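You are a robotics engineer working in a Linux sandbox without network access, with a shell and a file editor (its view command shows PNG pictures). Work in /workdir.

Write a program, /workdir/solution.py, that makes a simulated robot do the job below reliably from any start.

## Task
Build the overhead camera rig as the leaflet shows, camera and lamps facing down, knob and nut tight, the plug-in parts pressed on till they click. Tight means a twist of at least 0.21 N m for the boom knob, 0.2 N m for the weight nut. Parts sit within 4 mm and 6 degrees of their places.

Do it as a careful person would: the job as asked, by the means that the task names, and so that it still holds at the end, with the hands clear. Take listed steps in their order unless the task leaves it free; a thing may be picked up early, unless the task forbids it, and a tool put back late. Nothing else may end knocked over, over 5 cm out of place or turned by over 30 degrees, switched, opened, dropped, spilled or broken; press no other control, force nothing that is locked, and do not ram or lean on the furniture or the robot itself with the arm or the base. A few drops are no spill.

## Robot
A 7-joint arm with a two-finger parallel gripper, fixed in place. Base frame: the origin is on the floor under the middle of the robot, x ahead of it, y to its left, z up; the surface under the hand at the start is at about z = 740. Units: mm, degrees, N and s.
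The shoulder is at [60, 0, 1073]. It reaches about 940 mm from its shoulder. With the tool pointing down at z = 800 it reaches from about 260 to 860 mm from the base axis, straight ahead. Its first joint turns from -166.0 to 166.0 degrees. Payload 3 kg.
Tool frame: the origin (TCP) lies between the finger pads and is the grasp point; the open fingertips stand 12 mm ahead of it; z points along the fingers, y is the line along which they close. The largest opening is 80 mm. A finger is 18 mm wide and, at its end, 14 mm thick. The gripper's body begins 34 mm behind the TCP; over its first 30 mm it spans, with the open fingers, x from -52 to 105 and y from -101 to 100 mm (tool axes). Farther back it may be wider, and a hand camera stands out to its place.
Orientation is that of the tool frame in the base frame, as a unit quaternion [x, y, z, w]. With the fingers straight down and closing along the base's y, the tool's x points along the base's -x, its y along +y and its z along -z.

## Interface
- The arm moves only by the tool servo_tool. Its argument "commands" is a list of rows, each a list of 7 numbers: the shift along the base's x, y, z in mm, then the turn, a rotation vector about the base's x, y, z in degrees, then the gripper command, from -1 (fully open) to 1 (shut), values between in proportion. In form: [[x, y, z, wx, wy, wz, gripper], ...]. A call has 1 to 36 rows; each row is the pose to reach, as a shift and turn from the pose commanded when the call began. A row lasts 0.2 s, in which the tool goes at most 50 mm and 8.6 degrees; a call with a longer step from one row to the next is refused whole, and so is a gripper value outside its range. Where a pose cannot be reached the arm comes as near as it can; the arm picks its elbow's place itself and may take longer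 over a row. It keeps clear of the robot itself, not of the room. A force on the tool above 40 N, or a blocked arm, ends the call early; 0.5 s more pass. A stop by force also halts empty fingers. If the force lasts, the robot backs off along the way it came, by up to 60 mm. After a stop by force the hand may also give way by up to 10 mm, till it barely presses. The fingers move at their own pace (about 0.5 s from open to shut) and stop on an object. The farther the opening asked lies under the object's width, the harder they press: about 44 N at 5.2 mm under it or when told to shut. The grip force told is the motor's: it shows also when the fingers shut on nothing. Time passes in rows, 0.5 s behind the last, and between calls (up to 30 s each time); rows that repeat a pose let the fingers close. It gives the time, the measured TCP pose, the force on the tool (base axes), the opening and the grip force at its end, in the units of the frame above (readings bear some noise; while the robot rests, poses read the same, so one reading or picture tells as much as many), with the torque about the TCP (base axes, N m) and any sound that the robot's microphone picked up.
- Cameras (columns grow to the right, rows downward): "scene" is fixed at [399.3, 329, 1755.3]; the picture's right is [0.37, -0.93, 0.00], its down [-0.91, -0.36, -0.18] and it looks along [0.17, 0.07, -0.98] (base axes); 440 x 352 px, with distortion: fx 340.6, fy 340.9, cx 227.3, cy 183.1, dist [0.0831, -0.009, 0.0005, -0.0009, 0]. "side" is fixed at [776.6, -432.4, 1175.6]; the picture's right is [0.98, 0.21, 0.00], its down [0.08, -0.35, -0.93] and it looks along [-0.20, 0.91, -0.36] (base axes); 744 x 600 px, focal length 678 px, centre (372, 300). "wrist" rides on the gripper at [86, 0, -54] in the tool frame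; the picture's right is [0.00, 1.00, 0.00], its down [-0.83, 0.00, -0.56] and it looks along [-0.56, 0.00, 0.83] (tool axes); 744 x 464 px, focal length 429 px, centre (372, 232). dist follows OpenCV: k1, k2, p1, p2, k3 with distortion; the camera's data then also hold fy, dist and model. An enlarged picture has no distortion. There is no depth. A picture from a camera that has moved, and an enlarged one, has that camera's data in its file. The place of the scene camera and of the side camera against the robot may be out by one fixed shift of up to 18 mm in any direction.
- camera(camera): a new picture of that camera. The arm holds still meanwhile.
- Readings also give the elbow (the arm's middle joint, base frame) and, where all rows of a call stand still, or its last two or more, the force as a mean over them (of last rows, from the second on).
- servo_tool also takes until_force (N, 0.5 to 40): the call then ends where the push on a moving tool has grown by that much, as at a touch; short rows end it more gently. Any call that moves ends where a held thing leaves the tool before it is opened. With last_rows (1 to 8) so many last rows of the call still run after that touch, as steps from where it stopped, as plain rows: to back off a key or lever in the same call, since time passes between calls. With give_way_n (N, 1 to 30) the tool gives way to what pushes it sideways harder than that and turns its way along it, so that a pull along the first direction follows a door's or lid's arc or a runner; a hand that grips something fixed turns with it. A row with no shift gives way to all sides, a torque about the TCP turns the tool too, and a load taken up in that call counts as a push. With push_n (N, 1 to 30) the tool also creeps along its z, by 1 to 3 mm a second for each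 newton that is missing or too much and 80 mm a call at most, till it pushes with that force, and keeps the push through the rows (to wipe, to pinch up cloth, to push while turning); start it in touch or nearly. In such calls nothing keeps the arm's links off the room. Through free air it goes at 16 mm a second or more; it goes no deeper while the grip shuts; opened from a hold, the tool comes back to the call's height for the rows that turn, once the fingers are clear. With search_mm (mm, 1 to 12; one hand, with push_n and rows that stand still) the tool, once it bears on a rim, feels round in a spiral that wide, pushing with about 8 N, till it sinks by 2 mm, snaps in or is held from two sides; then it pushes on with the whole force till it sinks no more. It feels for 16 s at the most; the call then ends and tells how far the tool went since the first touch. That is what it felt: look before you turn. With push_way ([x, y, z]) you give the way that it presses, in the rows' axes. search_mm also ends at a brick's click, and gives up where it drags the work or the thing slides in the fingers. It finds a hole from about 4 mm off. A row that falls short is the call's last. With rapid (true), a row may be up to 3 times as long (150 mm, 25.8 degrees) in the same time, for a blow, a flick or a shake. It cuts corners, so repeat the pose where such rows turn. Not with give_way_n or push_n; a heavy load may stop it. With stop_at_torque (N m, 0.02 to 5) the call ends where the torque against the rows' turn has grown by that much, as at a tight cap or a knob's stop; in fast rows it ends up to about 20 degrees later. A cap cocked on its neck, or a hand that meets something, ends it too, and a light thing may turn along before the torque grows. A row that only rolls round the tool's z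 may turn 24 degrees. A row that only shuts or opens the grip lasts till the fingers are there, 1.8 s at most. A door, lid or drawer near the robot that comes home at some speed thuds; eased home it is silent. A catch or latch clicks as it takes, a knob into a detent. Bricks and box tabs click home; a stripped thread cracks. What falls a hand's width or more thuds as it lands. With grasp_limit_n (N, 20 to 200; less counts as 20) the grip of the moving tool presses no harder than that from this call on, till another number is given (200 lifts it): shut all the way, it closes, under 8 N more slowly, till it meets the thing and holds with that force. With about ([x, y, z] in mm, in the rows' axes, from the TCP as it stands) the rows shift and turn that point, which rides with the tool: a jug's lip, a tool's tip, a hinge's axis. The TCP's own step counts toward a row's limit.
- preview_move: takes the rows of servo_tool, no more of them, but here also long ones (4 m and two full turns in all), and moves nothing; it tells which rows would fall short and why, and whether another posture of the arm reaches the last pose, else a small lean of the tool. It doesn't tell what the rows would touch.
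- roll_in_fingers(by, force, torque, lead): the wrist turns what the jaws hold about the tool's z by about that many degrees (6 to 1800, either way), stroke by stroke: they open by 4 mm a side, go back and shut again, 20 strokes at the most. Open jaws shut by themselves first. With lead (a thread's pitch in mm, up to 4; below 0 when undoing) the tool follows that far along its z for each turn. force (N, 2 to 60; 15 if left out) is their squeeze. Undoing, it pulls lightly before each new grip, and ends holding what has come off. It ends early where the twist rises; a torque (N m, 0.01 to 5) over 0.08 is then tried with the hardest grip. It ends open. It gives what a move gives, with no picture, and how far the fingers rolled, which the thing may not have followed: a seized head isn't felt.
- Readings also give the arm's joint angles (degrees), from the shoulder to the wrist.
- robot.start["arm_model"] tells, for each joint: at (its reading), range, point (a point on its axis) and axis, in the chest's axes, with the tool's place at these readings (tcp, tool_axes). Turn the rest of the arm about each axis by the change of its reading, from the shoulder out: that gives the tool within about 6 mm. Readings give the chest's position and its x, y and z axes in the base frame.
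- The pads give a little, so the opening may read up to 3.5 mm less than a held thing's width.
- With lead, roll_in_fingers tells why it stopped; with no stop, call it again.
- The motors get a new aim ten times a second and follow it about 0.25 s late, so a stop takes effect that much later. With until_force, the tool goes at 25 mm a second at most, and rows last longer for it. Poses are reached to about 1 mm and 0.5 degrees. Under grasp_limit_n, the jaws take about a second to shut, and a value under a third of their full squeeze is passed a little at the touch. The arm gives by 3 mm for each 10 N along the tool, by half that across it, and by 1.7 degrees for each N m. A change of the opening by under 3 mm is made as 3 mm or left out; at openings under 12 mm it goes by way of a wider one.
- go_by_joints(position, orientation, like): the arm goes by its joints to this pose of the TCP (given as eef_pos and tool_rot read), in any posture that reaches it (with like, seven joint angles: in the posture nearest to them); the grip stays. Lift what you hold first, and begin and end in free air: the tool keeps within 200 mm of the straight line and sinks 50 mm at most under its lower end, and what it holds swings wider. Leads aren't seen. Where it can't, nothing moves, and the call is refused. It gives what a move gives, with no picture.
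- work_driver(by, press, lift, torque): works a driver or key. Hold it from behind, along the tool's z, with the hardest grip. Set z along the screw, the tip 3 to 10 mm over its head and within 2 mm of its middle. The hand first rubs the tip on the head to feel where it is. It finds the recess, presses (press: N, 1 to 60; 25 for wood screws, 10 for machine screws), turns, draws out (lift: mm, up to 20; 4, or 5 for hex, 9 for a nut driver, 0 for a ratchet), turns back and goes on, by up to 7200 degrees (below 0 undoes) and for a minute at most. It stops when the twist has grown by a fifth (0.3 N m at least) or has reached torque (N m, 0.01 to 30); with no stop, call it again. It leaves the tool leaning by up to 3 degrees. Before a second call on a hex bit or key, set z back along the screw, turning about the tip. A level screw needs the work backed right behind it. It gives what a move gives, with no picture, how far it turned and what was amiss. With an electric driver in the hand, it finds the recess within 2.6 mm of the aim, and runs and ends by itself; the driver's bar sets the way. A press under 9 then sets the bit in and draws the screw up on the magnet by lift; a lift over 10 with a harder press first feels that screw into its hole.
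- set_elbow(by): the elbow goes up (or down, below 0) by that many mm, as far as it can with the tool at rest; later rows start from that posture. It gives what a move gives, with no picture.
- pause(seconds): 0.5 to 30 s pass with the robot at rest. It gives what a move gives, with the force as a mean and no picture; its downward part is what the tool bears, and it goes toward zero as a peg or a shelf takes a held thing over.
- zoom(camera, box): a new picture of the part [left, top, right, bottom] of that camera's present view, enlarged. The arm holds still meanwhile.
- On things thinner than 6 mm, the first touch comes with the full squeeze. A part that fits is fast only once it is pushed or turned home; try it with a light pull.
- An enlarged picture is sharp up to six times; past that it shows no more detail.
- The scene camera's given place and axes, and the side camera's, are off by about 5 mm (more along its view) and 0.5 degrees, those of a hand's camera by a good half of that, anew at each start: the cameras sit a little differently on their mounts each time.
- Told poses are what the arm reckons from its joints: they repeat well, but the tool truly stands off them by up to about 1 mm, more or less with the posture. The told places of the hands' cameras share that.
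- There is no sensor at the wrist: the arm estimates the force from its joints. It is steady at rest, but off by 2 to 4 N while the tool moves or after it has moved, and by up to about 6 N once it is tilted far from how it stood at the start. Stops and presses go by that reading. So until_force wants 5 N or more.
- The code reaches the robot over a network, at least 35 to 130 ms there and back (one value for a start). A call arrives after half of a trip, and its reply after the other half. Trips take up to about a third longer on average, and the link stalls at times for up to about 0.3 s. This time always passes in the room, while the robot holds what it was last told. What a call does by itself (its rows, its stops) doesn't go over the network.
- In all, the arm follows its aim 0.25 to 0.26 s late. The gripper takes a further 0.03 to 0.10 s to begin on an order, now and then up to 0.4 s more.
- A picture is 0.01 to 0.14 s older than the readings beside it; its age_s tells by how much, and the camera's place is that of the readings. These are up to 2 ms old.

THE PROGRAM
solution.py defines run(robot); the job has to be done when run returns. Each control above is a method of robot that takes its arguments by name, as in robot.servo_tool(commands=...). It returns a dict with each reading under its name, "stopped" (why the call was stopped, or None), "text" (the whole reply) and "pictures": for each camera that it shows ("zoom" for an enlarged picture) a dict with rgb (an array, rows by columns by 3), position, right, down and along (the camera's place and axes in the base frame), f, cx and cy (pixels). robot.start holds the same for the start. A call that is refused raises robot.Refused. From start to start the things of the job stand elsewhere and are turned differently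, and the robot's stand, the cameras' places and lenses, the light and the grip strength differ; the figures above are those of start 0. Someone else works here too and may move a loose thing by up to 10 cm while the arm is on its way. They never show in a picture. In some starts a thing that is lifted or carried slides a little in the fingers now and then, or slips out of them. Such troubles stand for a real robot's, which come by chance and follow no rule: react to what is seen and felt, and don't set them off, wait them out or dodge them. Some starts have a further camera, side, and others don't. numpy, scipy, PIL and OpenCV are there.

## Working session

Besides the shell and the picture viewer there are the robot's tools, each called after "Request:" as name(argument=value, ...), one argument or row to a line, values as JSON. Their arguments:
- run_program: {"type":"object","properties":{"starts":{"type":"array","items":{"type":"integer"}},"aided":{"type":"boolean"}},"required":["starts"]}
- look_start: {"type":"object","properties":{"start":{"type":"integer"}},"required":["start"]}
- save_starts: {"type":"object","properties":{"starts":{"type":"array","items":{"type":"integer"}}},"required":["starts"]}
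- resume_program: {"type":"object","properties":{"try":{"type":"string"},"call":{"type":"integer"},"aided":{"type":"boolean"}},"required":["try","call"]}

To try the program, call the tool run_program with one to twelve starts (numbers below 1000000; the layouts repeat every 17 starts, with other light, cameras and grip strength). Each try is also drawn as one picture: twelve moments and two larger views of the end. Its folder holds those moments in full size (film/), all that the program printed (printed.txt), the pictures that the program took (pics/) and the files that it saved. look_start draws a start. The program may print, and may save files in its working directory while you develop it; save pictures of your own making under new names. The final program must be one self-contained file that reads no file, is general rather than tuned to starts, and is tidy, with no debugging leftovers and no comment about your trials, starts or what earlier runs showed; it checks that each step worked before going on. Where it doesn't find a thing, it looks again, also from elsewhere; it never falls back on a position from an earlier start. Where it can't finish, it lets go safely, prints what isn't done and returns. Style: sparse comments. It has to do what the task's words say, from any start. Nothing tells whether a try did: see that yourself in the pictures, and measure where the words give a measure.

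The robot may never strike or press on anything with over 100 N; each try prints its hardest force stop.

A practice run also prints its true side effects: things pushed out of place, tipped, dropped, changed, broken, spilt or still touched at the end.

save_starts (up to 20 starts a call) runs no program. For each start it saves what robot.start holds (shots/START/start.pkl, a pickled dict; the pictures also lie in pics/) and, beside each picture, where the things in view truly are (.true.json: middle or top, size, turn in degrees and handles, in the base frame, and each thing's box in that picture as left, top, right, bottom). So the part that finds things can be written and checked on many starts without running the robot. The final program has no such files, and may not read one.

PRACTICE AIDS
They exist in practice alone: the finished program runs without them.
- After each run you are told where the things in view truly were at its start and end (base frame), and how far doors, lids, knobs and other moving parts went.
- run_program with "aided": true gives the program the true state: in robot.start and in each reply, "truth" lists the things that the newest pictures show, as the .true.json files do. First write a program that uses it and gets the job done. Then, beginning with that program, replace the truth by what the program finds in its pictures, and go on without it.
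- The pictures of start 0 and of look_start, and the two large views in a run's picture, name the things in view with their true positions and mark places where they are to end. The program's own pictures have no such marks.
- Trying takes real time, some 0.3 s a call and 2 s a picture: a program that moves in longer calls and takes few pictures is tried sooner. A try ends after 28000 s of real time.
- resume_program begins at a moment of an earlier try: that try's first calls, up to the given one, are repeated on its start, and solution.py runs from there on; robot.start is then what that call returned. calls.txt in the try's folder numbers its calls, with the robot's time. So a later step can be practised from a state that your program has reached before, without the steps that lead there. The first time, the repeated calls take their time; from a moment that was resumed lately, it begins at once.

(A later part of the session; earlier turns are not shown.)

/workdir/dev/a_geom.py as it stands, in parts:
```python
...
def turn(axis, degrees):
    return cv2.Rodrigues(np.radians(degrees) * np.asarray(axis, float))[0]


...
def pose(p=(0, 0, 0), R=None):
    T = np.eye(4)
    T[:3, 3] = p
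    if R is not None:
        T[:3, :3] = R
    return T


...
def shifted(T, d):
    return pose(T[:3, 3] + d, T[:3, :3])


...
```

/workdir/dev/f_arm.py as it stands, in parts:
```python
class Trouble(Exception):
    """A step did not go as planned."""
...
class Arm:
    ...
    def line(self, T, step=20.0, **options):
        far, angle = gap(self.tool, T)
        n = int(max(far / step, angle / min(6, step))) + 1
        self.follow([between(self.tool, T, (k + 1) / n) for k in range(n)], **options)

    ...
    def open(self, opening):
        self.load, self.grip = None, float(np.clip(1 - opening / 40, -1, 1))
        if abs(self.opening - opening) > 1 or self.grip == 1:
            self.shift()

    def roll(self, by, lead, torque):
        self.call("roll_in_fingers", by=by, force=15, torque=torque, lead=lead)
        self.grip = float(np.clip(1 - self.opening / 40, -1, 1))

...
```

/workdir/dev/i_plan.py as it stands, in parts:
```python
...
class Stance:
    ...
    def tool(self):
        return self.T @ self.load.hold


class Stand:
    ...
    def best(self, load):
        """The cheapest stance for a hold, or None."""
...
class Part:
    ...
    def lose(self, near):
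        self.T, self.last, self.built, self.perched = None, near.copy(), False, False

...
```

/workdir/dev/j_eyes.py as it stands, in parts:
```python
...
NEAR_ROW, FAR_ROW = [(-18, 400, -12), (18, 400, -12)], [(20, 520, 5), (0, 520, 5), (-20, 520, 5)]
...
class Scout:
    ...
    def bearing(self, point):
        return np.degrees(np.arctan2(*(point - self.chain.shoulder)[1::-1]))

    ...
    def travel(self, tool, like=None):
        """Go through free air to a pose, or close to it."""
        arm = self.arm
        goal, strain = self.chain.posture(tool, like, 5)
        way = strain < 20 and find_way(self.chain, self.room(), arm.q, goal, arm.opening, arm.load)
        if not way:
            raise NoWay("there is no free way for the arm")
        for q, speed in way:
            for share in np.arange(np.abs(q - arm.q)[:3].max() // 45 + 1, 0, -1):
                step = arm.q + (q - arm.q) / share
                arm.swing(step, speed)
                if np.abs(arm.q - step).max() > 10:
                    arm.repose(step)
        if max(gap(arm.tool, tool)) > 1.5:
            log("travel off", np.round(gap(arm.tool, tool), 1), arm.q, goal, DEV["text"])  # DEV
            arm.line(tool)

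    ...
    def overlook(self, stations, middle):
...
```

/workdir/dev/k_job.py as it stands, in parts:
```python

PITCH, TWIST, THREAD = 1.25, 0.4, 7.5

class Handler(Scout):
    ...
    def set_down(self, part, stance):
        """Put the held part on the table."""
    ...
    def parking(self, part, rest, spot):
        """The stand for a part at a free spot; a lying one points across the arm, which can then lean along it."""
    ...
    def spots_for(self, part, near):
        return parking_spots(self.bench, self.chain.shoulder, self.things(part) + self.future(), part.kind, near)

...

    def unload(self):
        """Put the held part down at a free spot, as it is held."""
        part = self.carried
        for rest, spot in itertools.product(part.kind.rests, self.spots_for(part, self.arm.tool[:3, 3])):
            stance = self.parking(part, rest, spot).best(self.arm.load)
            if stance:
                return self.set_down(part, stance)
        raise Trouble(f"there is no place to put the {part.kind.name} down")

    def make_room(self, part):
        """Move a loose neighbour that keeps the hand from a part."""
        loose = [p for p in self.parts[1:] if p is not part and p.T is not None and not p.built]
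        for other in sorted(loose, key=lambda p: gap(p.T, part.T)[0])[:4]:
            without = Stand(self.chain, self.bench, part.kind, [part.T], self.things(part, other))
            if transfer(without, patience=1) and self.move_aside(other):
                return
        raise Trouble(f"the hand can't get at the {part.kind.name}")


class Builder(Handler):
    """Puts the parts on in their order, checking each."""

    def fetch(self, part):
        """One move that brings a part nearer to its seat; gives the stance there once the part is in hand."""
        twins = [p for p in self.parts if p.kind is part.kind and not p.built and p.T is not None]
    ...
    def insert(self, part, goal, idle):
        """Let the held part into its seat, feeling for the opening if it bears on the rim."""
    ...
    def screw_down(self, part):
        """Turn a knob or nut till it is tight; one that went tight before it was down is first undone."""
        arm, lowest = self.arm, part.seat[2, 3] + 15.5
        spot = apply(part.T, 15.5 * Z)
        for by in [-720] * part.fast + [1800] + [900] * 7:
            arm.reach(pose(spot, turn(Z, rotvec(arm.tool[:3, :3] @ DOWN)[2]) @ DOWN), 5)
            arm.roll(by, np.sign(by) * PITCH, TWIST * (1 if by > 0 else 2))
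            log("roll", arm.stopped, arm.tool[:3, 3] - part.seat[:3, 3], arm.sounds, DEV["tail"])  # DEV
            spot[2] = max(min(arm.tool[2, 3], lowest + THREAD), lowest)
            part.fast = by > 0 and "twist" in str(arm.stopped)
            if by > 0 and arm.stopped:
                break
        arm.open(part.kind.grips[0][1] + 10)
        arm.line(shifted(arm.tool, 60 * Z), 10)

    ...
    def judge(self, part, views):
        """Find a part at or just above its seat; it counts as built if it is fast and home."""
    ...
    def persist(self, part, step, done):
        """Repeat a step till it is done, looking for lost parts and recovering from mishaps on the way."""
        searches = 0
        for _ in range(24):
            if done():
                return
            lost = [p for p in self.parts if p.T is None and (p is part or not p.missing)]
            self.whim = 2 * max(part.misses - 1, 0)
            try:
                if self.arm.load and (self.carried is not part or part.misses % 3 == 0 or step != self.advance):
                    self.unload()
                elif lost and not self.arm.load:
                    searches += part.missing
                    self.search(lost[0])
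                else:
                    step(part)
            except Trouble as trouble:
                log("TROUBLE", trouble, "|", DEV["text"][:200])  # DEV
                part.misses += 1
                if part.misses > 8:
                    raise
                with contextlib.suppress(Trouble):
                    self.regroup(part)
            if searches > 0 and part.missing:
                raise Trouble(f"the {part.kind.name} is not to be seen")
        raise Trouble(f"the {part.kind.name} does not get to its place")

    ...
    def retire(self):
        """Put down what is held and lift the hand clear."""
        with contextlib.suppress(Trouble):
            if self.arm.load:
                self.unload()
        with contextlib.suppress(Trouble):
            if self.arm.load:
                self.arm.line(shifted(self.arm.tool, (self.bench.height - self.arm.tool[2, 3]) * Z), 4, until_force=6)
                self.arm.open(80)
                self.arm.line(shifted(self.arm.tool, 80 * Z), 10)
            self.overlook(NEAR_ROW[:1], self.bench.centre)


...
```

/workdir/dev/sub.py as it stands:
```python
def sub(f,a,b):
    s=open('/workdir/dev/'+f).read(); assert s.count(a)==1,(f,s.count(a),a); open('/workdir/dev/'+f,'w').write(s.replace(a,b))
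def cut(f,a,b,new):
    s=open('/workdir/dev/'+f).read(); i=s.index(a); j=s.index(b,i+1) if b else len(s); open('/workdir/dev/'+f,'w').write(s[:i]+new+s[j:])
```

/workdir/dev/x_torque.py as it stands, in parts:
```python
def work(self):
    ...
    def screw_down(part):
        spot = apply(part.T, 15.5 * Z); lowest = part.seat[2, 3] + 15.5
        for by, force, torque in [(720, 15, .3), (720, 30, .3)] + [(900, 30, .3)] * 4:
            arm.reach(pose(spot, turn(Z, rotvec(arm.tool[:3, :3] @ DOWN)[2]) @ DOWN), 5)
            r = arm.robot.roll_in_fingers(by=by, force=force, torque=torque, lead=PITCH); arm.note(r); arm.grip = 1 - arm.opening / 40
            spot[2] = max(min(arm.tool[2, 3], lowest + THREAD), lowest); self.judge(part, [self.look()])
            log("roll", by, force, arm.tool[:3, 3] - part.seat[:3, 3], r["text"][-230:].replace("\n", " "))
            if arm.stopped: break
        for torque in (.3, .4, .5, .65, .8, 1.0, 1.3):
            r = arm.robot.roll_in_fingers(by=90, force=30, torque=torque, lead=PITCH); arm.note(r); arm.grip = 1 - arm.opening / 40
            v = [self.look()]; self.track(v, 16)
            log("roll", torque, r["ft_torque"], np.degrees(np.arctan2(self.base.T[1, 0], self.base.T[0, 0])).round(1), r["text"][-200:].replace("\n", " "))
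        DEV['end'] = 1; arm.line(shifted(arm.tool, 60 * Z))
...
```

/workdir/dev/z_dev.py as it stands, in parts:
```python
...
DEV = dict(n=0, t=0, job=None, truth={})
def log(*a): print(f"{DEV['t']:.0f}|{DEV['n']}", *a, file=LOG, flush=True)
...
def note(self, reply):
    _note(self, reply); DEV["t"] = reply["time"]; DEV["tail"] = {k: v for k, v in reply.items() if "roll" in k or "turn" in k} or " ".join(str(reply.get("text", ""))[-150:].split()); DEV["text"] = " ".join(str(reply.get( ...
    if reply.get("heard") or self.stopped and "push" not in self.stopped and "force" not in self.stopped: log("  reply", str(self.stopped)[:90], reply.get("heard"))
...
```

```bash
cd /workdir; grep -c crack runs/022_start56/log.txt; python3 - <<'E'
import sys; sys.path.insert(0,'dev')
from sub import *
sub('f_arm.py','force=15, torque=torque','force=30, torque=torque')
sub('k_job.py','PITCH, TWIST, THREAD = 1.25, 0.4, 7.5','PITCH, TWIST, THREAD = 1.25, 0.38, 7.5')
sub('k_job.py','[1800] + [900] * 7','[1800] + [900] * 4')
sub('k_job.py','TWIST * (1 if by > 0 else 2)','TWIST * (1 if by > 0 else 1.5)')
cut('k_job.py','    def unload(self):','    def make_room','''    def unload(self):
        """Put the held part down at a free spot, in one of its ways of resting if that can be done."""
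        arm, part = self.arm, self.carried
        spots = self.spots_for(part, arm.tool[:3, 3])
        for rest, spot in itertools.product(part.kind.rests, spots):
            stance = self.parking(part, rest, spot).best(arm.load)
            if stance:
                return self.set_down(part, stance)
        for spot in spots:
            with contextlib.suppress(NoWay):
                R = turn(Z, self.bearing(spot) - self.bearing(arm.tool[:3, 3])) @ arm.tool[:3, :3]
                self.travel(pose(spot + (2 * part.kind.shape.radius + 60) * Z, R))
                return self.lay_down()
        raise Trouble(f"there is no place to put the {part.kind.name} down")

    def lay_down(self):
        """Lower the held part till it bears on something, and leave it there."""
        arm = self.arm
        arm.line(shifted(arm.tool, (self.bench.height - arm.tool[2, 3]) * Z), 3, until_force=6)
        arm.open(arm.opening + 14)
        self.carried.lose(arm.tool[:3, 3])
        arm.line(shifted(arm.tool, -80 * arm.tool[:3, 2]), 10)

''')
cut('k_job.py','''                self.arm.line(shifted(self.arm.tool, (self.bench.height - self.arm.tool[2, 3]) * Z), 4''','            self.overlook(NEAR_ROW[:1]','                self.lay_down()\n')
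sub('z_dev.py','DEV["tail"] = {k: v for k, v in reply.items() if "roll" in k or "turn" in k} or " ".join(str(reply.get("text", ""))[-150:].split());','DEV["tail"] = reply.get("fingers rolled");')
sub('k_job.py','log("TROUBLE", trouble, "|", DEV["text"][:200])','log("TROUBLE", trouble, self.arm.tool[:3, 3].round(), self.arm.opening, self.arm.squeeze)')
sub('j_eyes.py','arm.q, goal, DEV["text"])','arm.q, goal)')
E
sh build.sh a_ b_ c_ d_k e_ f_ g_ h_ i_ j_ k_ z_
cat > sm.sh <<'E'
# notable log lines of a run: sh sm.sh RUN [max lines a start]
for d in runs/$1_start*; do echo "== $d $(tail -1 $d/log.txt)"; sed -e 's/np.float64(\([^)]*\))/\1/g' -e 's/  */ /g' $d/log.txt | grep -E 'TROUBLE|aside|gone|thud|crack|sank|Error|site|travel off|judge.*False' | grep -v 'reply.*twist' | cut -c1-100 | awk '{k=$2 $3 $4 $5} n[k]++<2' | head -${2:-9}; done
E
```

```text
0
```

Request:
run_program(
  starts=[68,69,70,71,72,74,75,77,78,79],
)

```text
start 68: the program ran to its end; ended at 1478 s after 772 calls; force stops 0; side effects: none; picture: runs/023_start68/film.png
truly, at the start (base frame, mm): rig base middle [610.0, 363.0, 761.0], turned -45.0 degrees; boom arm middle [815.0, 332.0, 768.0], turned -47.0 degrees; counterweight middle [401.0, 604.0, 745.0], turned -43.0 degrees; counterweight middle [596.0, 619.0, 745.0], turned -94.0 degrees; counterweight middle [702.0, 201.0, 745.0], turned -93.0 degrees; small camera middle [683.0, 458.0, 761.0], turned 56.0 degrees; puck lamp middle [410.0, 464.0, 755.0], turned -26.0 degrees; puck lamp middle [442.0, 530.0, 755.0], turned -100.0 degrees; thick pole middle [555.0, 556.0, 753.0], turned 142.0 degrees; thin pole middle [516.0, 488.0, 796.0], turned -12.0 degrees; boom knob middle [803.0, 169.0, 749.0], turned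 68.0 degrees; weight nut middle [399.0, 327.0, 748.0], turned -81.0 degrees; camera battery middle [493.0, 228.0, 749.0], turned -137.0 degrees; plug-in microphone middle [474.0, 290.0, 750.0], turned -137.0 degrees; foam windshield middle [612.0, 190.0, 755.0], turned -76.0 degrees
truly, at the end (base frame, mm): rig base middle [610.0, 362.0, 761.0], turned -45.0 degrees; boom arm middle [640.0, 392.0, 953.0], turned 45.0 degrees; counterweight middle [561.0, 313.0, 964.0], turned -136.0 degrees; counterweight middle [561.0, 314.0, 954.0], turned -51.0 degrees; counterweight middle [561.0, 314.0, 944.0], turned 102.0 degrees; small camera middle [706.0, 458.0, 938.0], turned -136.0 degrees; puck lamp middle [662.0, 501.0, 938.0], turned -101.0 degrees; puck lamp middle [749.0, 413.0, 938.0], turned 19.0 degrees; thick pole middle [610.0, 362.0, 813.0], turned -45.0 degrees; thin pole middle [610.0, 362.0, 902.0], turned -135.0 degrees; boom knob middle [610.0, 362.0, 954.0], turned 150.0 degrees; weight nut middle [560.0, 313.0, 978.0], turned 103.0 degrees; camera battery middle [706.0, 458.0, 965.0], turned -137.0 degrees; plug-in microphone middle [654.0, 406.0, 963.0], turned -45.0 degrees; foam windshield middle [654.0, 406.0, 984.0], turned -76.0 degrees
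The rig is built.

start 69: the program ran to its end; ended at 1741 s after 855 calls; force stops 1, the hardest at 40 N; side effects: none; picture: runs/023_start69/film.png
truly, at the start (base frame, mm): rig base middle [646.0, 520.0, 761.0], turned 152.0 degrees; boom arm middle [822.0, 324.0, 768.0], turned -44.0 degrees; counterweight middle [432.0, 587.0, 745.0], turned -31.0 degrees; counterweight middle [448.0, 473.0, 745.0], turned -50.0 degrees; counterweight middle [374.0, 450.0, 745.0], turned -141.0 degrees; small camera middle [502.0, 247.0, 761.0], turned -83.0 degrees; puck lamp middle [382.0, 543.0, 755.0], turned -32.0 degrees; puck lamp middle [582.0, 647.0, 755.0], turned 13.0 degrees; thick pole middle [348.0, 351.0, 753.0], turned -34.0 degrees; thin pole middle [499.0, 565.0, 796.0], turned -51.0 degrees; boom knob middle [762.0, 174.0, 749.0], turned 107.0 degrees; weight nut middle [687.0, 184.0, 748.0], turned -127.0 degrees; camera battery middle [535.0, 333.0, 749.0], turned 133.0 degrees; plug-in microphone middle [659.0, 63.0, 750.0], turned -88.0 degrees; foam windshield middle [797.0, 131.0, 755.0], turned -125.0 degrees
truly, at the end (base frame, mm): rig base middle [710.0, -43.0, 761.0], turned -81.0 degrees; boom arm middle [705.0, -2.0, 953.0], turned 98.0 degrees; counterweight middle [719.0, -113.0, 964.0], turned 36.0 degrees; counterweight middle [719.0, -113.0, 944.0], turned 167.0 degrees; counterweight middle [719.0, -112.0, 954.0], turned -135.0 degrees; small camera middle [692.0, 90.0, 939.0], turned -82.0 degrees; puck lamp middle [340.0, 220.0, 755.0], turned 43.0 degrees; puck lamp middle [754.0, 102.0, 944.0], turned -176.0 degrees; thick pole middle [710.0, -43.0, 813.0], turned -81.0 degrees; thin pole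 middle [710.0, -43.0, 902.0], turned 9.0 degrees; boom knob middle [710.0, -43.0, 954.0], turned -35.0 degrees; weight nut middle [720.0, -113.0, 978.0], turned -148.0 degrees; camera battery middle [692.0, 90.0, 965.0], turned -82.0 degrees; plug-in microphone middle [702.0, 18.0, 963.0], turned -63.0 degrees; foam windshield middle [679.0, 80.0, 754.0], turned 97.0 degrees
Stopped: the hand can't get at the windshield.
Not done: windshield

start 70: the program ran to its end; ended at 1207 s after 621 calls; force stops 0; side effects: none; picture: runs/023_start70/film.png
truly, at the start (base frame, mm): rig base middle [638.0, -125.0, 761.0], turned -90.0 degrees; boom arm middle [758.0, -252.0, 768.0], turned -90.0 degrees; counterweight middle [622.0, -336.0, 745.0], turned 76.0 degrees; counterweight middle [702.0, -3.0, 745.0], turned 15.0 degrees; counterweight middle [783.0, 28.0, 745.0], turned -11.0 degrees; small camera middle [410.0, -385.0, 761.0], turned -18.0 degrees; puck lamp middle [605.0, -12.0, 755.0], turned 35.0 degrees; puck lamp middle [537.0, 163.0, 755.0], turned 64.0 degrees; thick pole middle [532.0, -73.0, 753.0], turned 83.0 degrees; thin pole middle [868.0, 105.0, 796.0], turned -92.0 degrees; boom knob middle [677.0, 109.0, 749.0], turned -116.0 degrees; weight nut middle [545.0, 57.0, 748.0], turned 34.0 degrees; camera battery middle [804.0, -82.0, 749.0], turned 123.0 degrees; plug-in microphone middle [561.0, -271.0, 750.0], turned 14.0 degrees; foam windshield middle [514.0, -409.0, 755.0], turned 153.0 degrees
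truly, at the end (base frame, mm): rig base middle [536.0, -127.0, 761.0], turned -87.0 degrees; boom arm middle [578.0, -124.0, 953.0], turned 3.0 degrees; counterweight middle [466.0, -131.0, 954.0], turned -86.0 degrees; counterweight middle [466.0, -131.0, 964.0], turned -151.0 degrees; counterweight middle [466.0, -131.0, 944.0], turned 22.0 degrees; small camera middle [410.0, -385.0, 761.0], turned -18.0 degrees; puck lamp middle [605.0, -12.0, 755.0], turned 35.0 degrees; puck lamp middle [537.0, 163.0, 755.0], turned 64.0 degrees; thick pole middle [536.0, -127.0, 813.0], turned -87.0 degrees; thin pole middle [536.0, -127.0, 902.0], turned -87.0 degrees; boom knob middle [536.0, -127.0, 954.0], turned -98.0 degrees; weight nut middle [466.0, -131.0, 985.0], turned -129.0 degrees; camera battery middle [444.0, -285.0, 749.0], turned -150.0 degrees; plug-in microphone middle [561.0, -271.0, 750.0], turned 14.0 degrees; foam windshield middle [514.0, -409.0, 755.0], turned 153.0 degrees
Stopped: the weight nut is not to be seen.
Not done: weight nut, camera, battery, lamp, lamp, microphone, windshield

start 71: the program ran to its end; ended at 159 s after 66 calls; force stops 0; side effects: none; picture: runs/023_start71/film.png
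truly, at the start (base frame, mm): rig base middle [626.0, -246.0, 761.0], turned -91.0 degrees; boom arm middle [769.0, -400.0, 768.0], turned -95.0 degrees; counterweight middle [603.0, -93.0, 745.0], turned 91.0 degrees; counterweight middle [735.0, -71.0, 745.0], turned 127.0 degrees; counterweight middle [571.0, 20.0, 745.0], turned -162.0 degrees; small camera middle [519.0, -104.0, 761.0], turned -7.0 degrees; puck lamp middle [622.0, 99.0, 755.0], turned 118.0 degrees; puck lamp middle [691.0, 49.0, 755.0], turned 97.0 degrees; thick pole middle [760.0, -161.0, 753.0], turned 177.0 degrees; thin pole middle [804.0, 0.0, 796.0], turned -124.0 degrees; boom knob middle [513.0, -483.0, 749.0], turned 175.0 degrees; weight nut middle [590.0, -37.0, 748.0], turned -160.0 degrees; camera battery middle [585.0, -389.0, 749.0], turned 13.0 degrees; plug-in microphone middle [453.0, -289.0, 750.0], turned -168.0 degrees; foam windshield middle [605.0, -532.0, 755.0], turned 61.0 degrees; divider middle [731.0, 467.0, 767.0], turned -90.0 degrees
truly, at the end (base frame, mm): rig base middle [626.0, -246.0, 761.0], turned -91.0 degrees; boom arm middle [769.0, -400.0, 768.0], turned -95.0 degrees; counterweight middle [603.0, -93.0, 745.0], turned 91.0 degrees; counterweight middle [735.0, -71.0, 745.0], turned 127.0 degrees; counterweight middle [571.0, 20.0, 745.0], turned -162.0 degrees; small camera middle [519.0, -104.0, 761.0], turned -7.0 degrees; puck lamp middle [622.0, 99.0, 755.0], turned 118.0 degrees; puck lamp middle [691.0, 49.0, 755.0], turned 97.0 degrees; thick pole middle [698.0, -198.0, 754.0], turned -125.0 degrees; thin pole middle [804.0, 0.0, 796.0], turned -124.0 degrees; boom knob middle [513.0, -483.0, 749.0], turned 175.0 degrees; weight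 nut middle [590.0, -37.0, 748.0], turned -160.0 degrees; camera battery middle [585.0, -389.0, 749.0], turned 13.0 degrees; plug-in microphone middle [453.0, -289.0, 750.0], turned -168.0 degrees; foam windshield middle [605.0, -532.0, 755.0], turned 61.0 degrees
Stopped: the hand can't get at the thick pole.
Not done: thick pole, thin pole, boom, boom knob, counterweight, counterweight, counterweight, weight nut, camera, battery, lamp, lamp, microphone, windshield

start 72: the program ran to its end; ended at 1519 s after 762 calls; force stops 0; side effects: none; picture: runs/023_start72/film.png
truly, at the start (base frame, mm): rig base middle [626.0, -127.0, 761.0], turned -91.0 degrees; boom arm middle [766.0, -260.0, 768.0], turned -91.0 degrees; counterweight middle [462.0, -72.0, 745.0], turned 123.0 degrees; counterweight middle [454.0, 23.0, 745.0], turned -17.0 degrees; counterweight middle [610.0, 7.0, 745.0], turned -135.0 degrees; small camera middle [670.0, -476.0, 761.0], turned 96.0 degrees; puck lamp middle [536.0, 62.0, 755.0], turned -100.0 degrees; puck lamp middle [699.0, 125.0, 755.0], turned -5.0 degrees; thick pole middle [414.0, 126.0, 753.0], turned -44.0 degrees; thin pole middle [619.0, 130.0, 796.0], turned -63.0 degrees; boom knob middle [493.0, -142.0, 749.0], turned 93.0 degrees; weight nut middle [777.0, -49.0, 748.0], turned -4.0 degrees; camera battery middle [589.0, -246.0, 749.0], turned 80.0 degrees; plug-in microphone middle [559.0, -392.0, 750.0], turned 135.0 degrees; foam windshield middle [834.0, -425.0, 755.0], turned -26.0 degrees
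truly, at the end (base frame, mm): rig base middle [625.0, -119.0, 761.0], turned -82.0 degrees; boom arm middle [666.0, -114.0, 953.0], turned 7.0 degrees; counterweight middle [555.0, -126.0, 954.0], turned -29.0 degrees; counterweight middle [555.0, -126.0, 964.0], turned -71.0 degrees; counterweight middle [556.0, -127.0, 944.0], turned 125.0 degrees; small camera middle [759.0, -103.0, 938.0], turned 6.0 degrees; puck lamp middle [752.0, -42.0, 938.0], turned 13.0 degrees; puck lamp middle [766.0, -165.0, 938.0], turned -89.0 degrees; thick pole middle [625.0, -119.0, 813.0], turned -82.0 degrees; thin pole middle [625.0, -119.0, 902.0], turned -83.0 degrees; boom knob middle [625.0, -119.0, 954.0], turned -50.0 degrees; weight nut middle [555.0, -127.0, 978.0], turned -179.0 degrees; camera battery middle [759.0, -103.0, 965.0], turned -174.0 degrees; plug-in microphone middle [686.0, -112.0, 963.0], turned -83.0 degrees; foam windshield middle [686.0, -112.0, 984.0], turned -140.0 degrees
The rig is built.

start 74: the program ran to its end; ended at 1440 s after 728 calls; force stops 0; side effects: none; picture: runs/023_start74/film.png
truly, at the start (base frame, mm): rig base middle [638.0, -175.0, 761.0], turned -90.0 degrees; boom arm middle [776.0, -327.0, 768.0], turned -89.0 degrees; counterweight middle [762.0, 12.0, 745.0], turned -77.0 degrees; counterweight middle [464.0, 142.0, 745.0], turned -161.0 degrees; counterweight middle [687.0, 67.0, 745.0], turned -158.0 degrees; small camera middle [656.0, -13.0, 761.0], turned -43.0 degrees; puck lamp middle [470.0, -17.0, 755.0], turned -12.0 degrees; puck lamp middle [582.0, 42.0, 755.0], turned 4.0 degrees; thick pole middle [400.0, -126.0, 753.0], turned -4.0 degrees; thin pole middle [745.0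, 102.0, 796.0], turned -78.0 degrees; boom knob middle [634.0, -463.0, 749.0], turned 46.0 degrees; weight nut middle [539.0, -120.0, 748.0], turned 143.0 degrees; camera battery middle [454.0, -258.0, 749.0], turned -169.0 degrees; plug-in microphone middle [537.0, -392.0, 750.0], turned 128.0 degrees; foam windshield middle [649.0, -553.0, 755.0], turned 5.0 degrees
truly, at the end (base frame, mm): rig base middle [638.0, -175.0, 761.0], turned -91.0 degrees; boom arm middle [679.0, -175.0, 953.0], turned 0.0 degrees; counterweight middle [567.0, -175.0, 944.0], turned 28.0 degrees; counterweight middle [567.0, -175.0, 964.0], turned 59.0 degrees; counterweight middle [567.0, -175.0, 954.0], turned 172.0 degrees; small camera middle [772.0, -176.0, 938.0], turned 0.0 degrees; puck lamp middle [771.0, -238.0, 938.0], turned -37.0 degrees; puck lamp middle [773.0, -115.0, 938.0], turned 153.0 degrees; thick pole middle [638.0, -175.0, 813.0], turned -90.0 degrees; thin pole middle [638.0, -175.0, 902.0], turned 0.0 degrees; boom knob middle [638.0, -175.0, 954.0], turned 160.0 degrees; weight nut middle [568.0, -175.0, 978.0], turned -35.0 degrees; camera battery middle [772.0, -176.0, 965.0], turned 179.0 degrees; plug-in microphone middle [699.0, -175.0, 963.0], turned -95.0 degrees; foam windshield middle [700.0, -175.0, 984.0], turned 31.0 degrees
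The rig is built.

start 75: the program ran to its end; ended at 305 s after 160 calls; force stops 0; side effects: none; picture: runs/023_start75/film.png
truly, at the start (base frame, mm): rig base middle [588.0, 286.0, 761.0], turned 51.0 degrees; boom arm middle [810.0, 354.0, 768.0], turned -47.0 degrees; counterweight middle [418.0, 192.0, 745.0], turned 39.0 degrees; counterweight middle [483.0, 384.0, 745.0], turned 114.0 degrees; counterweight middle [671.0, 472.0, 745.0], turned 4.0 degrees; small camera middle [845.0, 37.0, 761.0], turned -11.0 degrees; puck lamp middle [417.0, 558.0, 755.0], turned -48.0 degrees; puck lamp middle [394.0, 490.0, 755.0], turned -163.0 degrees; thick pole middle [583.0, 539.0, 753.0], turned -164.0 degrees; thin pole middle [474.0, 587.0, 796.0], turned -76.0 degrees; boom knob middle [926.0, 167.0, 749.0], turned 86.0 degrees; weight nut middle [324.0, 358.0, 748.0], turned -71.0 degrees; camera battery middle [800.0, 162.0, 749.0], turned -172.0 degrees; plug-in microphone middle [607.0, 111.0, 750.0], turned -90.0 degrees; foam windshield middle [647.0, 194.0, 755.0], turned -68.0 degrees
truly, at the end (base frame, mm): rig base middle [588.0, 286.0, 761.0], turned 51.0 degrees; boom arm middle [810.0, 354.0, 768.0], turned -47.0 degrees; counterweight middle [418.0, 192.0, 745.0], turned 39.0 degrees; counterweight middle [483.0, 384.0, 745.0], turned 114.0 degrees; counterweight middle [671.0, 472.0, 745.0], turned 4.0 degrees; small camera middle [845.0, 37.0, 761.0], turned -11.0 degrees; puck lamp middle [417.0, 558.0, 755.0], turned -48.0 degrees; puck lamp middle [394.0, 490.0, 755.0], turned -163.0 degrees; thick pole middle [588.0, 286.0, 813.0], turned -40.0 degrees; thin pole middle [588.0, 286.0, 902.0],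 turned 141.0 degrees; boom knob middle [660.0, -23.0, 749.0], turned -139.0 degrees; weight nut middle [324.0, 358.0, 748.0], turned -71.0 degrees; camera battery middle [800.0, 162.0, 749.0], turned -172.0 degrees; plug-in microphone middle [607.0, 111.0, 750.0], turned -90.0 degrees; foam windshield middle [647.0, 194.0, 755.0], turned -68.0 degrees
Stopped: the hand can't get at the boom.
Not done: boom, boom knob, counterweight, counterweight, counterweight, weight nut, camera, battery, lamp, lamp, microphone, windshield

start 77: the program ran to its end; ended at 1165 s after 750 calls; force stops 0; side effects: none; picture: runs/023_start77/film.png
truly, at the start (base frame, mm): rig base middle [861.0, -19.0, 761.0], turned 91.0 degrees; boom arm middle [848.0, -234.0, 768.0], turned -86.0 degrees; counterweight middle [649.0, 11.0, 745.0], turned -132.0 degrees; counterweight middle [672.0, -106.0, 745.0], turned -178.0 degrees; counterweight middle [541.0, 93.0, 745.0], turned -21.0 degrees; small camera middle [626.0, -204.0, 761.0], turned -98.0 degrees; puck lamp middle [655.0, 144.0, 755.0], turned 130.0 degrees; puck lamp middle [521.0, -187.0, 755.0], turned 13.0 degrees; thick pole middle [747.0, 133.0, 753.0], turned -93.0 degrees; thin pole middle [810.0, 82.0, 796.0], turned -100.0 degrees; boom knob middle [626.0, -442.0, 749.0], turned -34.0 degrees; weight nut middle [871.0, 147.0, 748.0], turned -90.0 degrees; camera battery middle [558.0, -320.0, 749.0], turned -78.0 degrees; plug-in microphone middle [738.0, -508.0, 750.0], turned 92.0 degrees; foam windshield middle [683.0, -305.0, 755.0], turned 43.0 degrees
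truly, at the end (base frame, mm): rig base middle [861.0, -19.0, 761.0], turned 91.0 degrees; boom arm middle [848.0, -234.0, 768.0], turned -86.0 degrees; counterweight middle [649.0, 11.0, 745.0], turned -132.0 degrees; counterweight middle [532.0, -54.0, 745.0], turned 136.0 degrees; counterweight middle [541.0, 93.0, 745.0], turned -21.0 degrees; small camera middle [636.0, -135.0, 761.0], turned -90.0 degrees; puck lamp middle [655.0, 144.0, 755.0], turned 130.0 degrees; puck lamp middle [521.0, -187.0, 755.0], turned 13.0 degrees; thick pole middle [861.0, -19.0, 813.0], turned -179.0 degrees; thin pole middle [861.0, -19.0, 902.0], turned -89.0 degrees; boom knob middle [626.0, -442.0, 749.0], turned -34.0 degrees; weight nut middle [871.0, 147.0, 748.0], turned -90.0 degrees; camera battery middle [558.0, -320.0, 749.0], turned -78.0 degrees; plug-in microphone middle [738.0, -508.0, 750.0], turned 92.0 degrees; foam windshield middle [470.0, -436.0, 755.0], turned 74.0 degrees
Stopped: the boom does not get to its place.
Not done: boom, boom knob, counterweight, counterweight, counterweight, weight nut, camera, battery, lamp, lamp, microphone, windshield

start 78: the program ran to its end; ended at 441 s after 238 calls; force stops 0; side effects: none; picture: runs/023_start78/film.png
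truly, at the start (base frame, mm): rig base middle [648.0, -225.0, 761.0], turned -93.0 degrees; boom arm middle [612.0, -396.0, 768.0], turned 178.0 degrees; counterweight middle [635.0, 35.0, 745.0], turned 35.0 degrees; counterweight middle [618.0, -49.0, 745.0], turned 162.0 degrees; counterweight middle [829.0, -366.0, 745.0], turned 8.0 degrees; small camera middle [532.0, -101.0, 761.0], turned -4.0 degrees; puck lamp middle [778.0, 64.0, 755.0], turned 2.0 degrees; puck lamp middle [790.0, -139.0, 755.0], turned -42.0 degrees; thick pole middle [719.0, -61.0, 753.0], turned 171.0 degrees; thin pole middle [833.0, -19.0, 796.0], turned -67.0 degrees; boom knob middle [700.0, -568.0, 749.0], turned 141.0 degrees; weight nut middle [540.0, -5.0, 748.0], turned 138.0 degrees; camera battery middle [517.0, -165.0, 749.0], turned 37.0 degrees; plug-in microphone middle [775.0, -443.0, 750.0], turned 45.0 degrees; foam windshield middle [567.0, -522.0, 755.0], turned -4.0 degrees
truly, at the end (base frame, mm): rig base middle [579.0, -235.0, 761.0], turned -90.0 degrees; boom arm middle [579.0, -278.0, 952.0], turned -90.0 degrees; counterweight middle [635.0, 35.0, 745.0], turned 35.0 degrees; counterweight middle [618.0, -49.0, 745.0], turned 162.0 degrees; counterweight middle [829.0, -366.0, 745.0], turned 8.0 degrees; small camera middle [532.0, -101.0, 761.0], turned -4.0 degrees; puck lamp middle [778.0, 64.0, 755.0], turned 2.0 degrees; puck lamp middle [790.0, -139.0, 755.0], turned -42.0 degrees; thick pole middle [579.0, -235.0, 813.0], turned -90.0 degrees; thin pole middle [579.0, -235.0, 902.0], turned 90.0 degrees; boom knob middle [700.0, -568.0, 749.0], turned 141.0 degrees; weight nut middle [540.0, -5.0, 748.0], turned 138.0 degrees; camera battery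 middle [517.0, -165.0, 749.0], turned 37.0 degrees; plug-in microphone middle [384.0, -499.0, 750.0], turned 92.0 degrees; foam windshield middle [567.0, -522.0, 755.0], turned -4.0 degrees
Stopped: the hand can't get at the boom knob.
Not done: boom knob, counterweight, counterweight, counterweight, weight nut, camera, battery, lamp, lamp, microphone, windshield

start 79: the program ran to its end; ended at 1890 s after 993 calls; force stops 0; side effects: none; picture: runs/023_start79/film.png
truly, at the start (base frame, mm): rig base middle [608.0, -197.0, 761.0], turned -87.0 degrees; boom arm middle [758.0, -302.0, 768.0], turned -90.0 degrees; counterweight middle [477.0, -319.0, 745.0], turned 139.0 degrees; counterweight middle [556.0, -38.0, 745.0], turned -2.0 degrees; counterweight middle [469.0, -147.0, 745.0], turned -127.0 degrees; small camera middle [697.0, -33.0, 761.0], turned 178.0 degrees; puck lamp middle [789.0, 32.0, 755.0], turned -71.0 degrees; puck lamp middle [404.0, -58.0, 755.0], turned 105.0 degrees; thick pole middle [632.0, 49.0, 753.0], turned 145.0 degrees; thin pole middle [760.0, 138.0, 796.0], turned -125.0 degrees; boom knob middle [609.0, -366.0, 749.0], turned 52.0 degrees; weight nut middle [675.0, 156.0, 748.0], turned -27.0 degrees; camera battery middle [684.0, -534.0, 749.0], turned -13.0 degrees; plug-in microphone middle [620.0, -474.0, 750.0], turned -87.0 degrees; foam windshield middle [568.0, -483.0, 755.0], turned -95.0 degrees
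truly, at the end (base frame, mm): rig base middle [618.0, -187.0, 761.0], turned -95.0 degrees; boom arm middle [660.0, -190.0, 953.0], turned -4.0 degrees; counterweight middle [547.0, -181.0, 964.0], turned -32.0 degrees; counterweight middle [548.0, -182.0, 954.0], turned 121.0 degrees; counterweight middle [548.0, -181.0, 944.0], turned -12.0 degrees; small camera middle [752.0, -198.0, 938.0], turned -4.0 degrees; puck lamp middle [747.0, -258.0, 938.0], turned -15.0 degrees; puck lamp middle [757.0, -136.0, 938.0], turned -109.0 degrees; thick pole middle [618.0, -187.0, 813.0], turned -95.0 degrees; thin pole middle [618.0, -187.0, 902.0], turned 86.0 degrees; boom knob middle [618.0, -187.0, 954.0], turned 50.0 degrees; weight nut middle [548.0, -181.0, 978.0], turned 140.0 degrees; camera battery middle [752.0, -198.0, 965.0], turned -4.0 degrees; plug-in microphone middle [679.0, -191.0, 963.0], turned -88.0 degrees; foam windshield middle [680.0, -191.0, 984.0], turned -152.0 degrees
The rig is built.
```

```bash
cd /workdir
sh sm.sh 023 12
```

```text
== runs/023_start68 1478|166 END cpu 119
50|8 site 11.2 [609.3 363.4 740.6] [ 0.7 0.7 -0. ] 0.0 ['boom', 'camera']
50|8 aside boom [692.3 -33.6 740.9] 1 [4.3, 1.0]
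126|13 aside camera [272.3 426.4 740.9] 1 [0.0, 0.0]
599|59 TROUBLE the counterweight is not where it was [701. 201. 814.] 54.4 0.1
1307|142 travel off [1.7 0.4] [ 25.8 45.6 2.6 39.3 -1.7 94.9 -45.8] [ 26.3 45.7 1.9 39.2 -1.4 95.1 -
== runs/023_start69 1741|174 END cpu 196
55|8 site 14.3 [718. -53.3 740.5] [-0.3 1. 0. ] 578.2871350461496 ['microphone']
144|13 aside microphone [598. 266.7 740.5] 0 [1.7, 1.7]
260|28 travel off [1.6 0.2] [53.7 41.3 -1.8 85.9 1.4 52.9 12.2] [53.9 41.3 -2.2 85.7 1.8 53. 12. ]
384|48 aside boom knob [418. 346.7 740.5] 1 [2.2, 2.2]
384|48 TROUBLE there is no free way for the arm [ 752. -93. 1011.] 27.7 0.0
384|48 aside boom knob [418. 346.7 740.5] 1 [2.2, 2.2]
384|48 TROUBLE there is no free way for the arm [ 752. -93. 1011.] 27.7 0.0
1258|113 travel off [1.6 0.2] [ 34.7 28.2 0.3 120.4 -0.4 31.4 81.6] [ 34.5 28.2 0.5 120.6 -0.5 31.3 
1573|160 reply stopped in row 2: it sank and bears again, or is held from two sides; the commanded p
1586|160 TROUBLE the windshield does not go in [ 701. 8. 1032.] 25.4 0.1
1613|164 reply stopped in row 2: it sank and bears again, or is held from two sides; the commanded p
1637|164 reply None thud
== runs/023_start70 1206|136 END cpu 162
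69|9 site 10.3 [ 638.8 -125.3 740.4] [ 1. -0. 0.] 0.0 ['battery']
69|9 aside battery [ 443.8 -284.2 740.3] 1 [2.2, 2.2]
389|51 reply stopped in row 2: it sank and bears again, or is held from two sides; the commanded pos
608|58 TROUBLE there is no way to the seat of the counterweight [703. -3. 774.] 37.9 36.1
608|59 TROUBLE there is no way to the seat of the counterweight [703. -3. 774.] 37.9 36.1
856|87 travel off [1.5 0.4] [-112.7 29.4 102.1 132.6 -33.9 59.3 -170.4] [-114.5 25.8 103. 132.9 -30.
992|100 TROUBLE the weight nut does not go in [ 545. -130. 997.] 25.8 35.6
995|101 TROUBLE the weight nut slipped out of the fingers [ 547. -131. 1049.] 0.0 22.0
1000|104 judge weight nut 0.24 0.0 [ 2.4 -2.8 23. ] 1.1 False
1032|107 judge weight nut 0.21 0.0 [ 0.2 -2.2 6.9] 0.9 False
== runs/023_start71 159|16 END cpu 48
59|9 site 6.1 [ 624.7 -245.9 740.1] [-1. 0.1 0. ] 0.0 []
121|13 TROUBLE the thick pole slipped out of the fingers [ 744. -159. 897.] 0.0 22.7
142|15 TROUBLE the hand can't get at the thick pole [ 693. -214. 964.] 38.8 0.1
142|15 TROUBLE the hand can't get at the thick pole [ 693. -214. 964.] 38.8 0.1
== runs/023_start72 1519|164 END cpu 143
55|9 site 12.0 [ 626.3 -128. 740.5] [ 1. -0. 0.] 0.0 []
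267|36 reply stopped in row 2: it sank and bears again, or is held from two sides; the commanded pos
281|39 aside boom knob [ 440.9 -328.1 740.3] 1 [2.3, 2.2]
796|84 aside weight nut [ 440.9 -328.1 740.3] 1 [4.8, 4.5]
825|87 TROUBLE there is no free way for the arm [776. -46. 779.] 25.5 44.2
1458|151 reply stopped in row 2: it sank and bears again, or is held from two sides; the commanded p
== runs/023_start74 1440|161 END cpu 114
58|9 site 8.5 [ 637.3 -175.9 741. ] [ 1. -0. 0.] 0.0 []
703|79 aside weight nut [ 407.4 -379.1 740.8] 1 [2.6, 2.5]
703|79 TROUBLE there is no free way for the arm [ 506. -181. 1041.] 47.7 0.1
703|79 aside weight nut [ 407.4 -379.1 740.8] 1 [2.6, 2.5]
703|79 TROUBLE there is no free way for the arm [ 506. -181. 1041.] 47.7 0.1
== runs/023_start75 304|35 END cpu 69
61|9 site 11.6 [588.2 285.2 740.4] [-0.6 -0.8 -0. ] 0.0 ['boom', 'boom knob']
61|9 aside boom knob [659.9 -23.4 740.5] 1 [8.4, 4.8]
291|34 TROUBLE the hand can't get at the boom [629. 296. 995.] 31.4 0.0
291|34 TROUBLE the hand can't get at the boom [629. 296. 995.] 31.4 0.0
== runs/023_start77 1165|154 END cpu 182
56|8 site 15.4 [ 454.3 -374.1 738.9] [ 0.3 -1. 0. ] 541.023705145119 []
56|8 aside thick pole [534.3 -54.1 738.9] 0 [2.0, 2.1]
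285|33 aside counterweight [534.3 -54.1 738.9] 1 [1.9, 2.0]
330|38 aside windshield [ 474.3 -434.1 738.9] 1 [0.0, 0.0]
373|43 aside camera [ 634.3 -134.1 738.9] 1 [0.0, 0.0]
414|48 aside camera [ 634.3 -134.1 738.9] 1 [0.0, 0.0]
== runs/023_start78 441|53 END cpu 116
56|9 site 13.1 [ 648.8 -225.3 740.4] [-0.1 -1. -0. ] 0.0 ['counterweight', 'microphone']
56|9 aside microphone [ 383.9 -498.3 740.4] 0 [5.1, 0.4]
187|25 TROUBLE the rig is not where it was [ 490. -293. 1206.] 27.0 32.1
215|29 reply stopped in row 2: it sank and bears again, or is held from two sides; the commanded pos
402|52 TROUBLE the hand can't get at the boom knob [ 552. -198. 1010.] 39.8 0.1
402|52 TROUBLE the hand can't get at the boom knob [ 552. -198. 1010.] 39.8 0.1
== runs/023_start79 1890|210 END cpu 187
54|9 site 7.7 [ 608.3 -196.5 740.6] [1. 0. 0.] 0.0 []
499|49 TROUBLE there is no free way for the arm [ 589. -256. 1029.] 42.6 0.1
499|49 TROUBLE there is no free way for the arm [ 589. -256. 1029.] 42.6 0.1
543|51 TROUBLE the fingers missed the counterweight [ 469. -146. 754.] 54.0 0.2
553|52 TROUBLE the counterweight is not where it was [ 470. -146. 814.] 54.0 0.0
571|55 travel off [2.1 0.1] [-64.1 21.6 31.2 145.1 5.7 6.7 -56.2] [-63.9 21.7 31. 144.8 5. 6.8 -55.5
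685|69 reply stopped in row 8: the held thing left the tool; the commanded pose is now the measured 
685|69 TROUBLE the counterweight slipped out of the fingers [599. -36. 996.] 0.0 30.2
732|76 reply stopped in row 12: the held thing left the tool; the commanded pose is now the measured
732|76 TROUBLE the counterweight slipped out of the fingers [ 611. -32. 1145.] 0.0 30.9
1434|156 aside microphone [ 458.7 -409.1 740.6] 0 [3.0, 1.7]
1582|175 TROUBLE the arm was stopped: stopped in row 7: the held thing left the tool; the commanded 
```

```bash
cd /workdir; wc -l dev/*.py solution.py; cat build.sh; ls
```

```text
   211 dev/a_geom.py
   147 dev/b_view.py
    89 dev/c_parts.py
    74 dev/d_kin.py
    34 dev/dbg.py
    46 dev/dims.py
    16 dev/e1.py
    38 dev/e10.py
    30 dev/e2.py
    20 dev/e3.py
    18 dev/e4.py
    39 dev/e5.py
    38 dev/e5h.py
     6 dev/e6.py
    19 dev/e7.py
    26 dev/e8.py
    19 dev/e9.py
    70 dev/e_room.py
    10 dev/env.py
   106 dev/f_arm.py
   108 dev/g_find.py
   127 dev/h_map.py
   307 dev/i_plan.py
   281 dev/j_eyes.py
   451 dev/k_job.py
    32 dev/lay.py
    26 dev/resume.py
    24 dev/show.py
    20 dev/stats.py
     4 dev/sub.py
    15 dev/t1.py
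    12 dev/t10.py
    30 dev/t11.py
    19 dev/t12.py
    19 dev/t2.py
    75 dev/t3.py
    19 dev/t4.py
    20 dev/t5.py
    11 dev/t6.py
    18 dev/t7.py
    16 dev/t8.py
    16 dev/t9.py
    27 dev/t_ik.py
    35 dev/x0.py
    68 dev/x1.py
    17 dev/x_torque.py
    29 dev/y_collect.py
    26 dev/z_dev.py
  1997 solution.py
  4905 total
cd /workdir/dev; for f in "$@"; do cat $f*.py; done > ../solution.py; python3 -m py_compile ../solution.py
__pycache__
build.sh
dev
lg.sh
mont.py
pics
runs
shots
sl.sh
sm.sh
solution.py
start0
```

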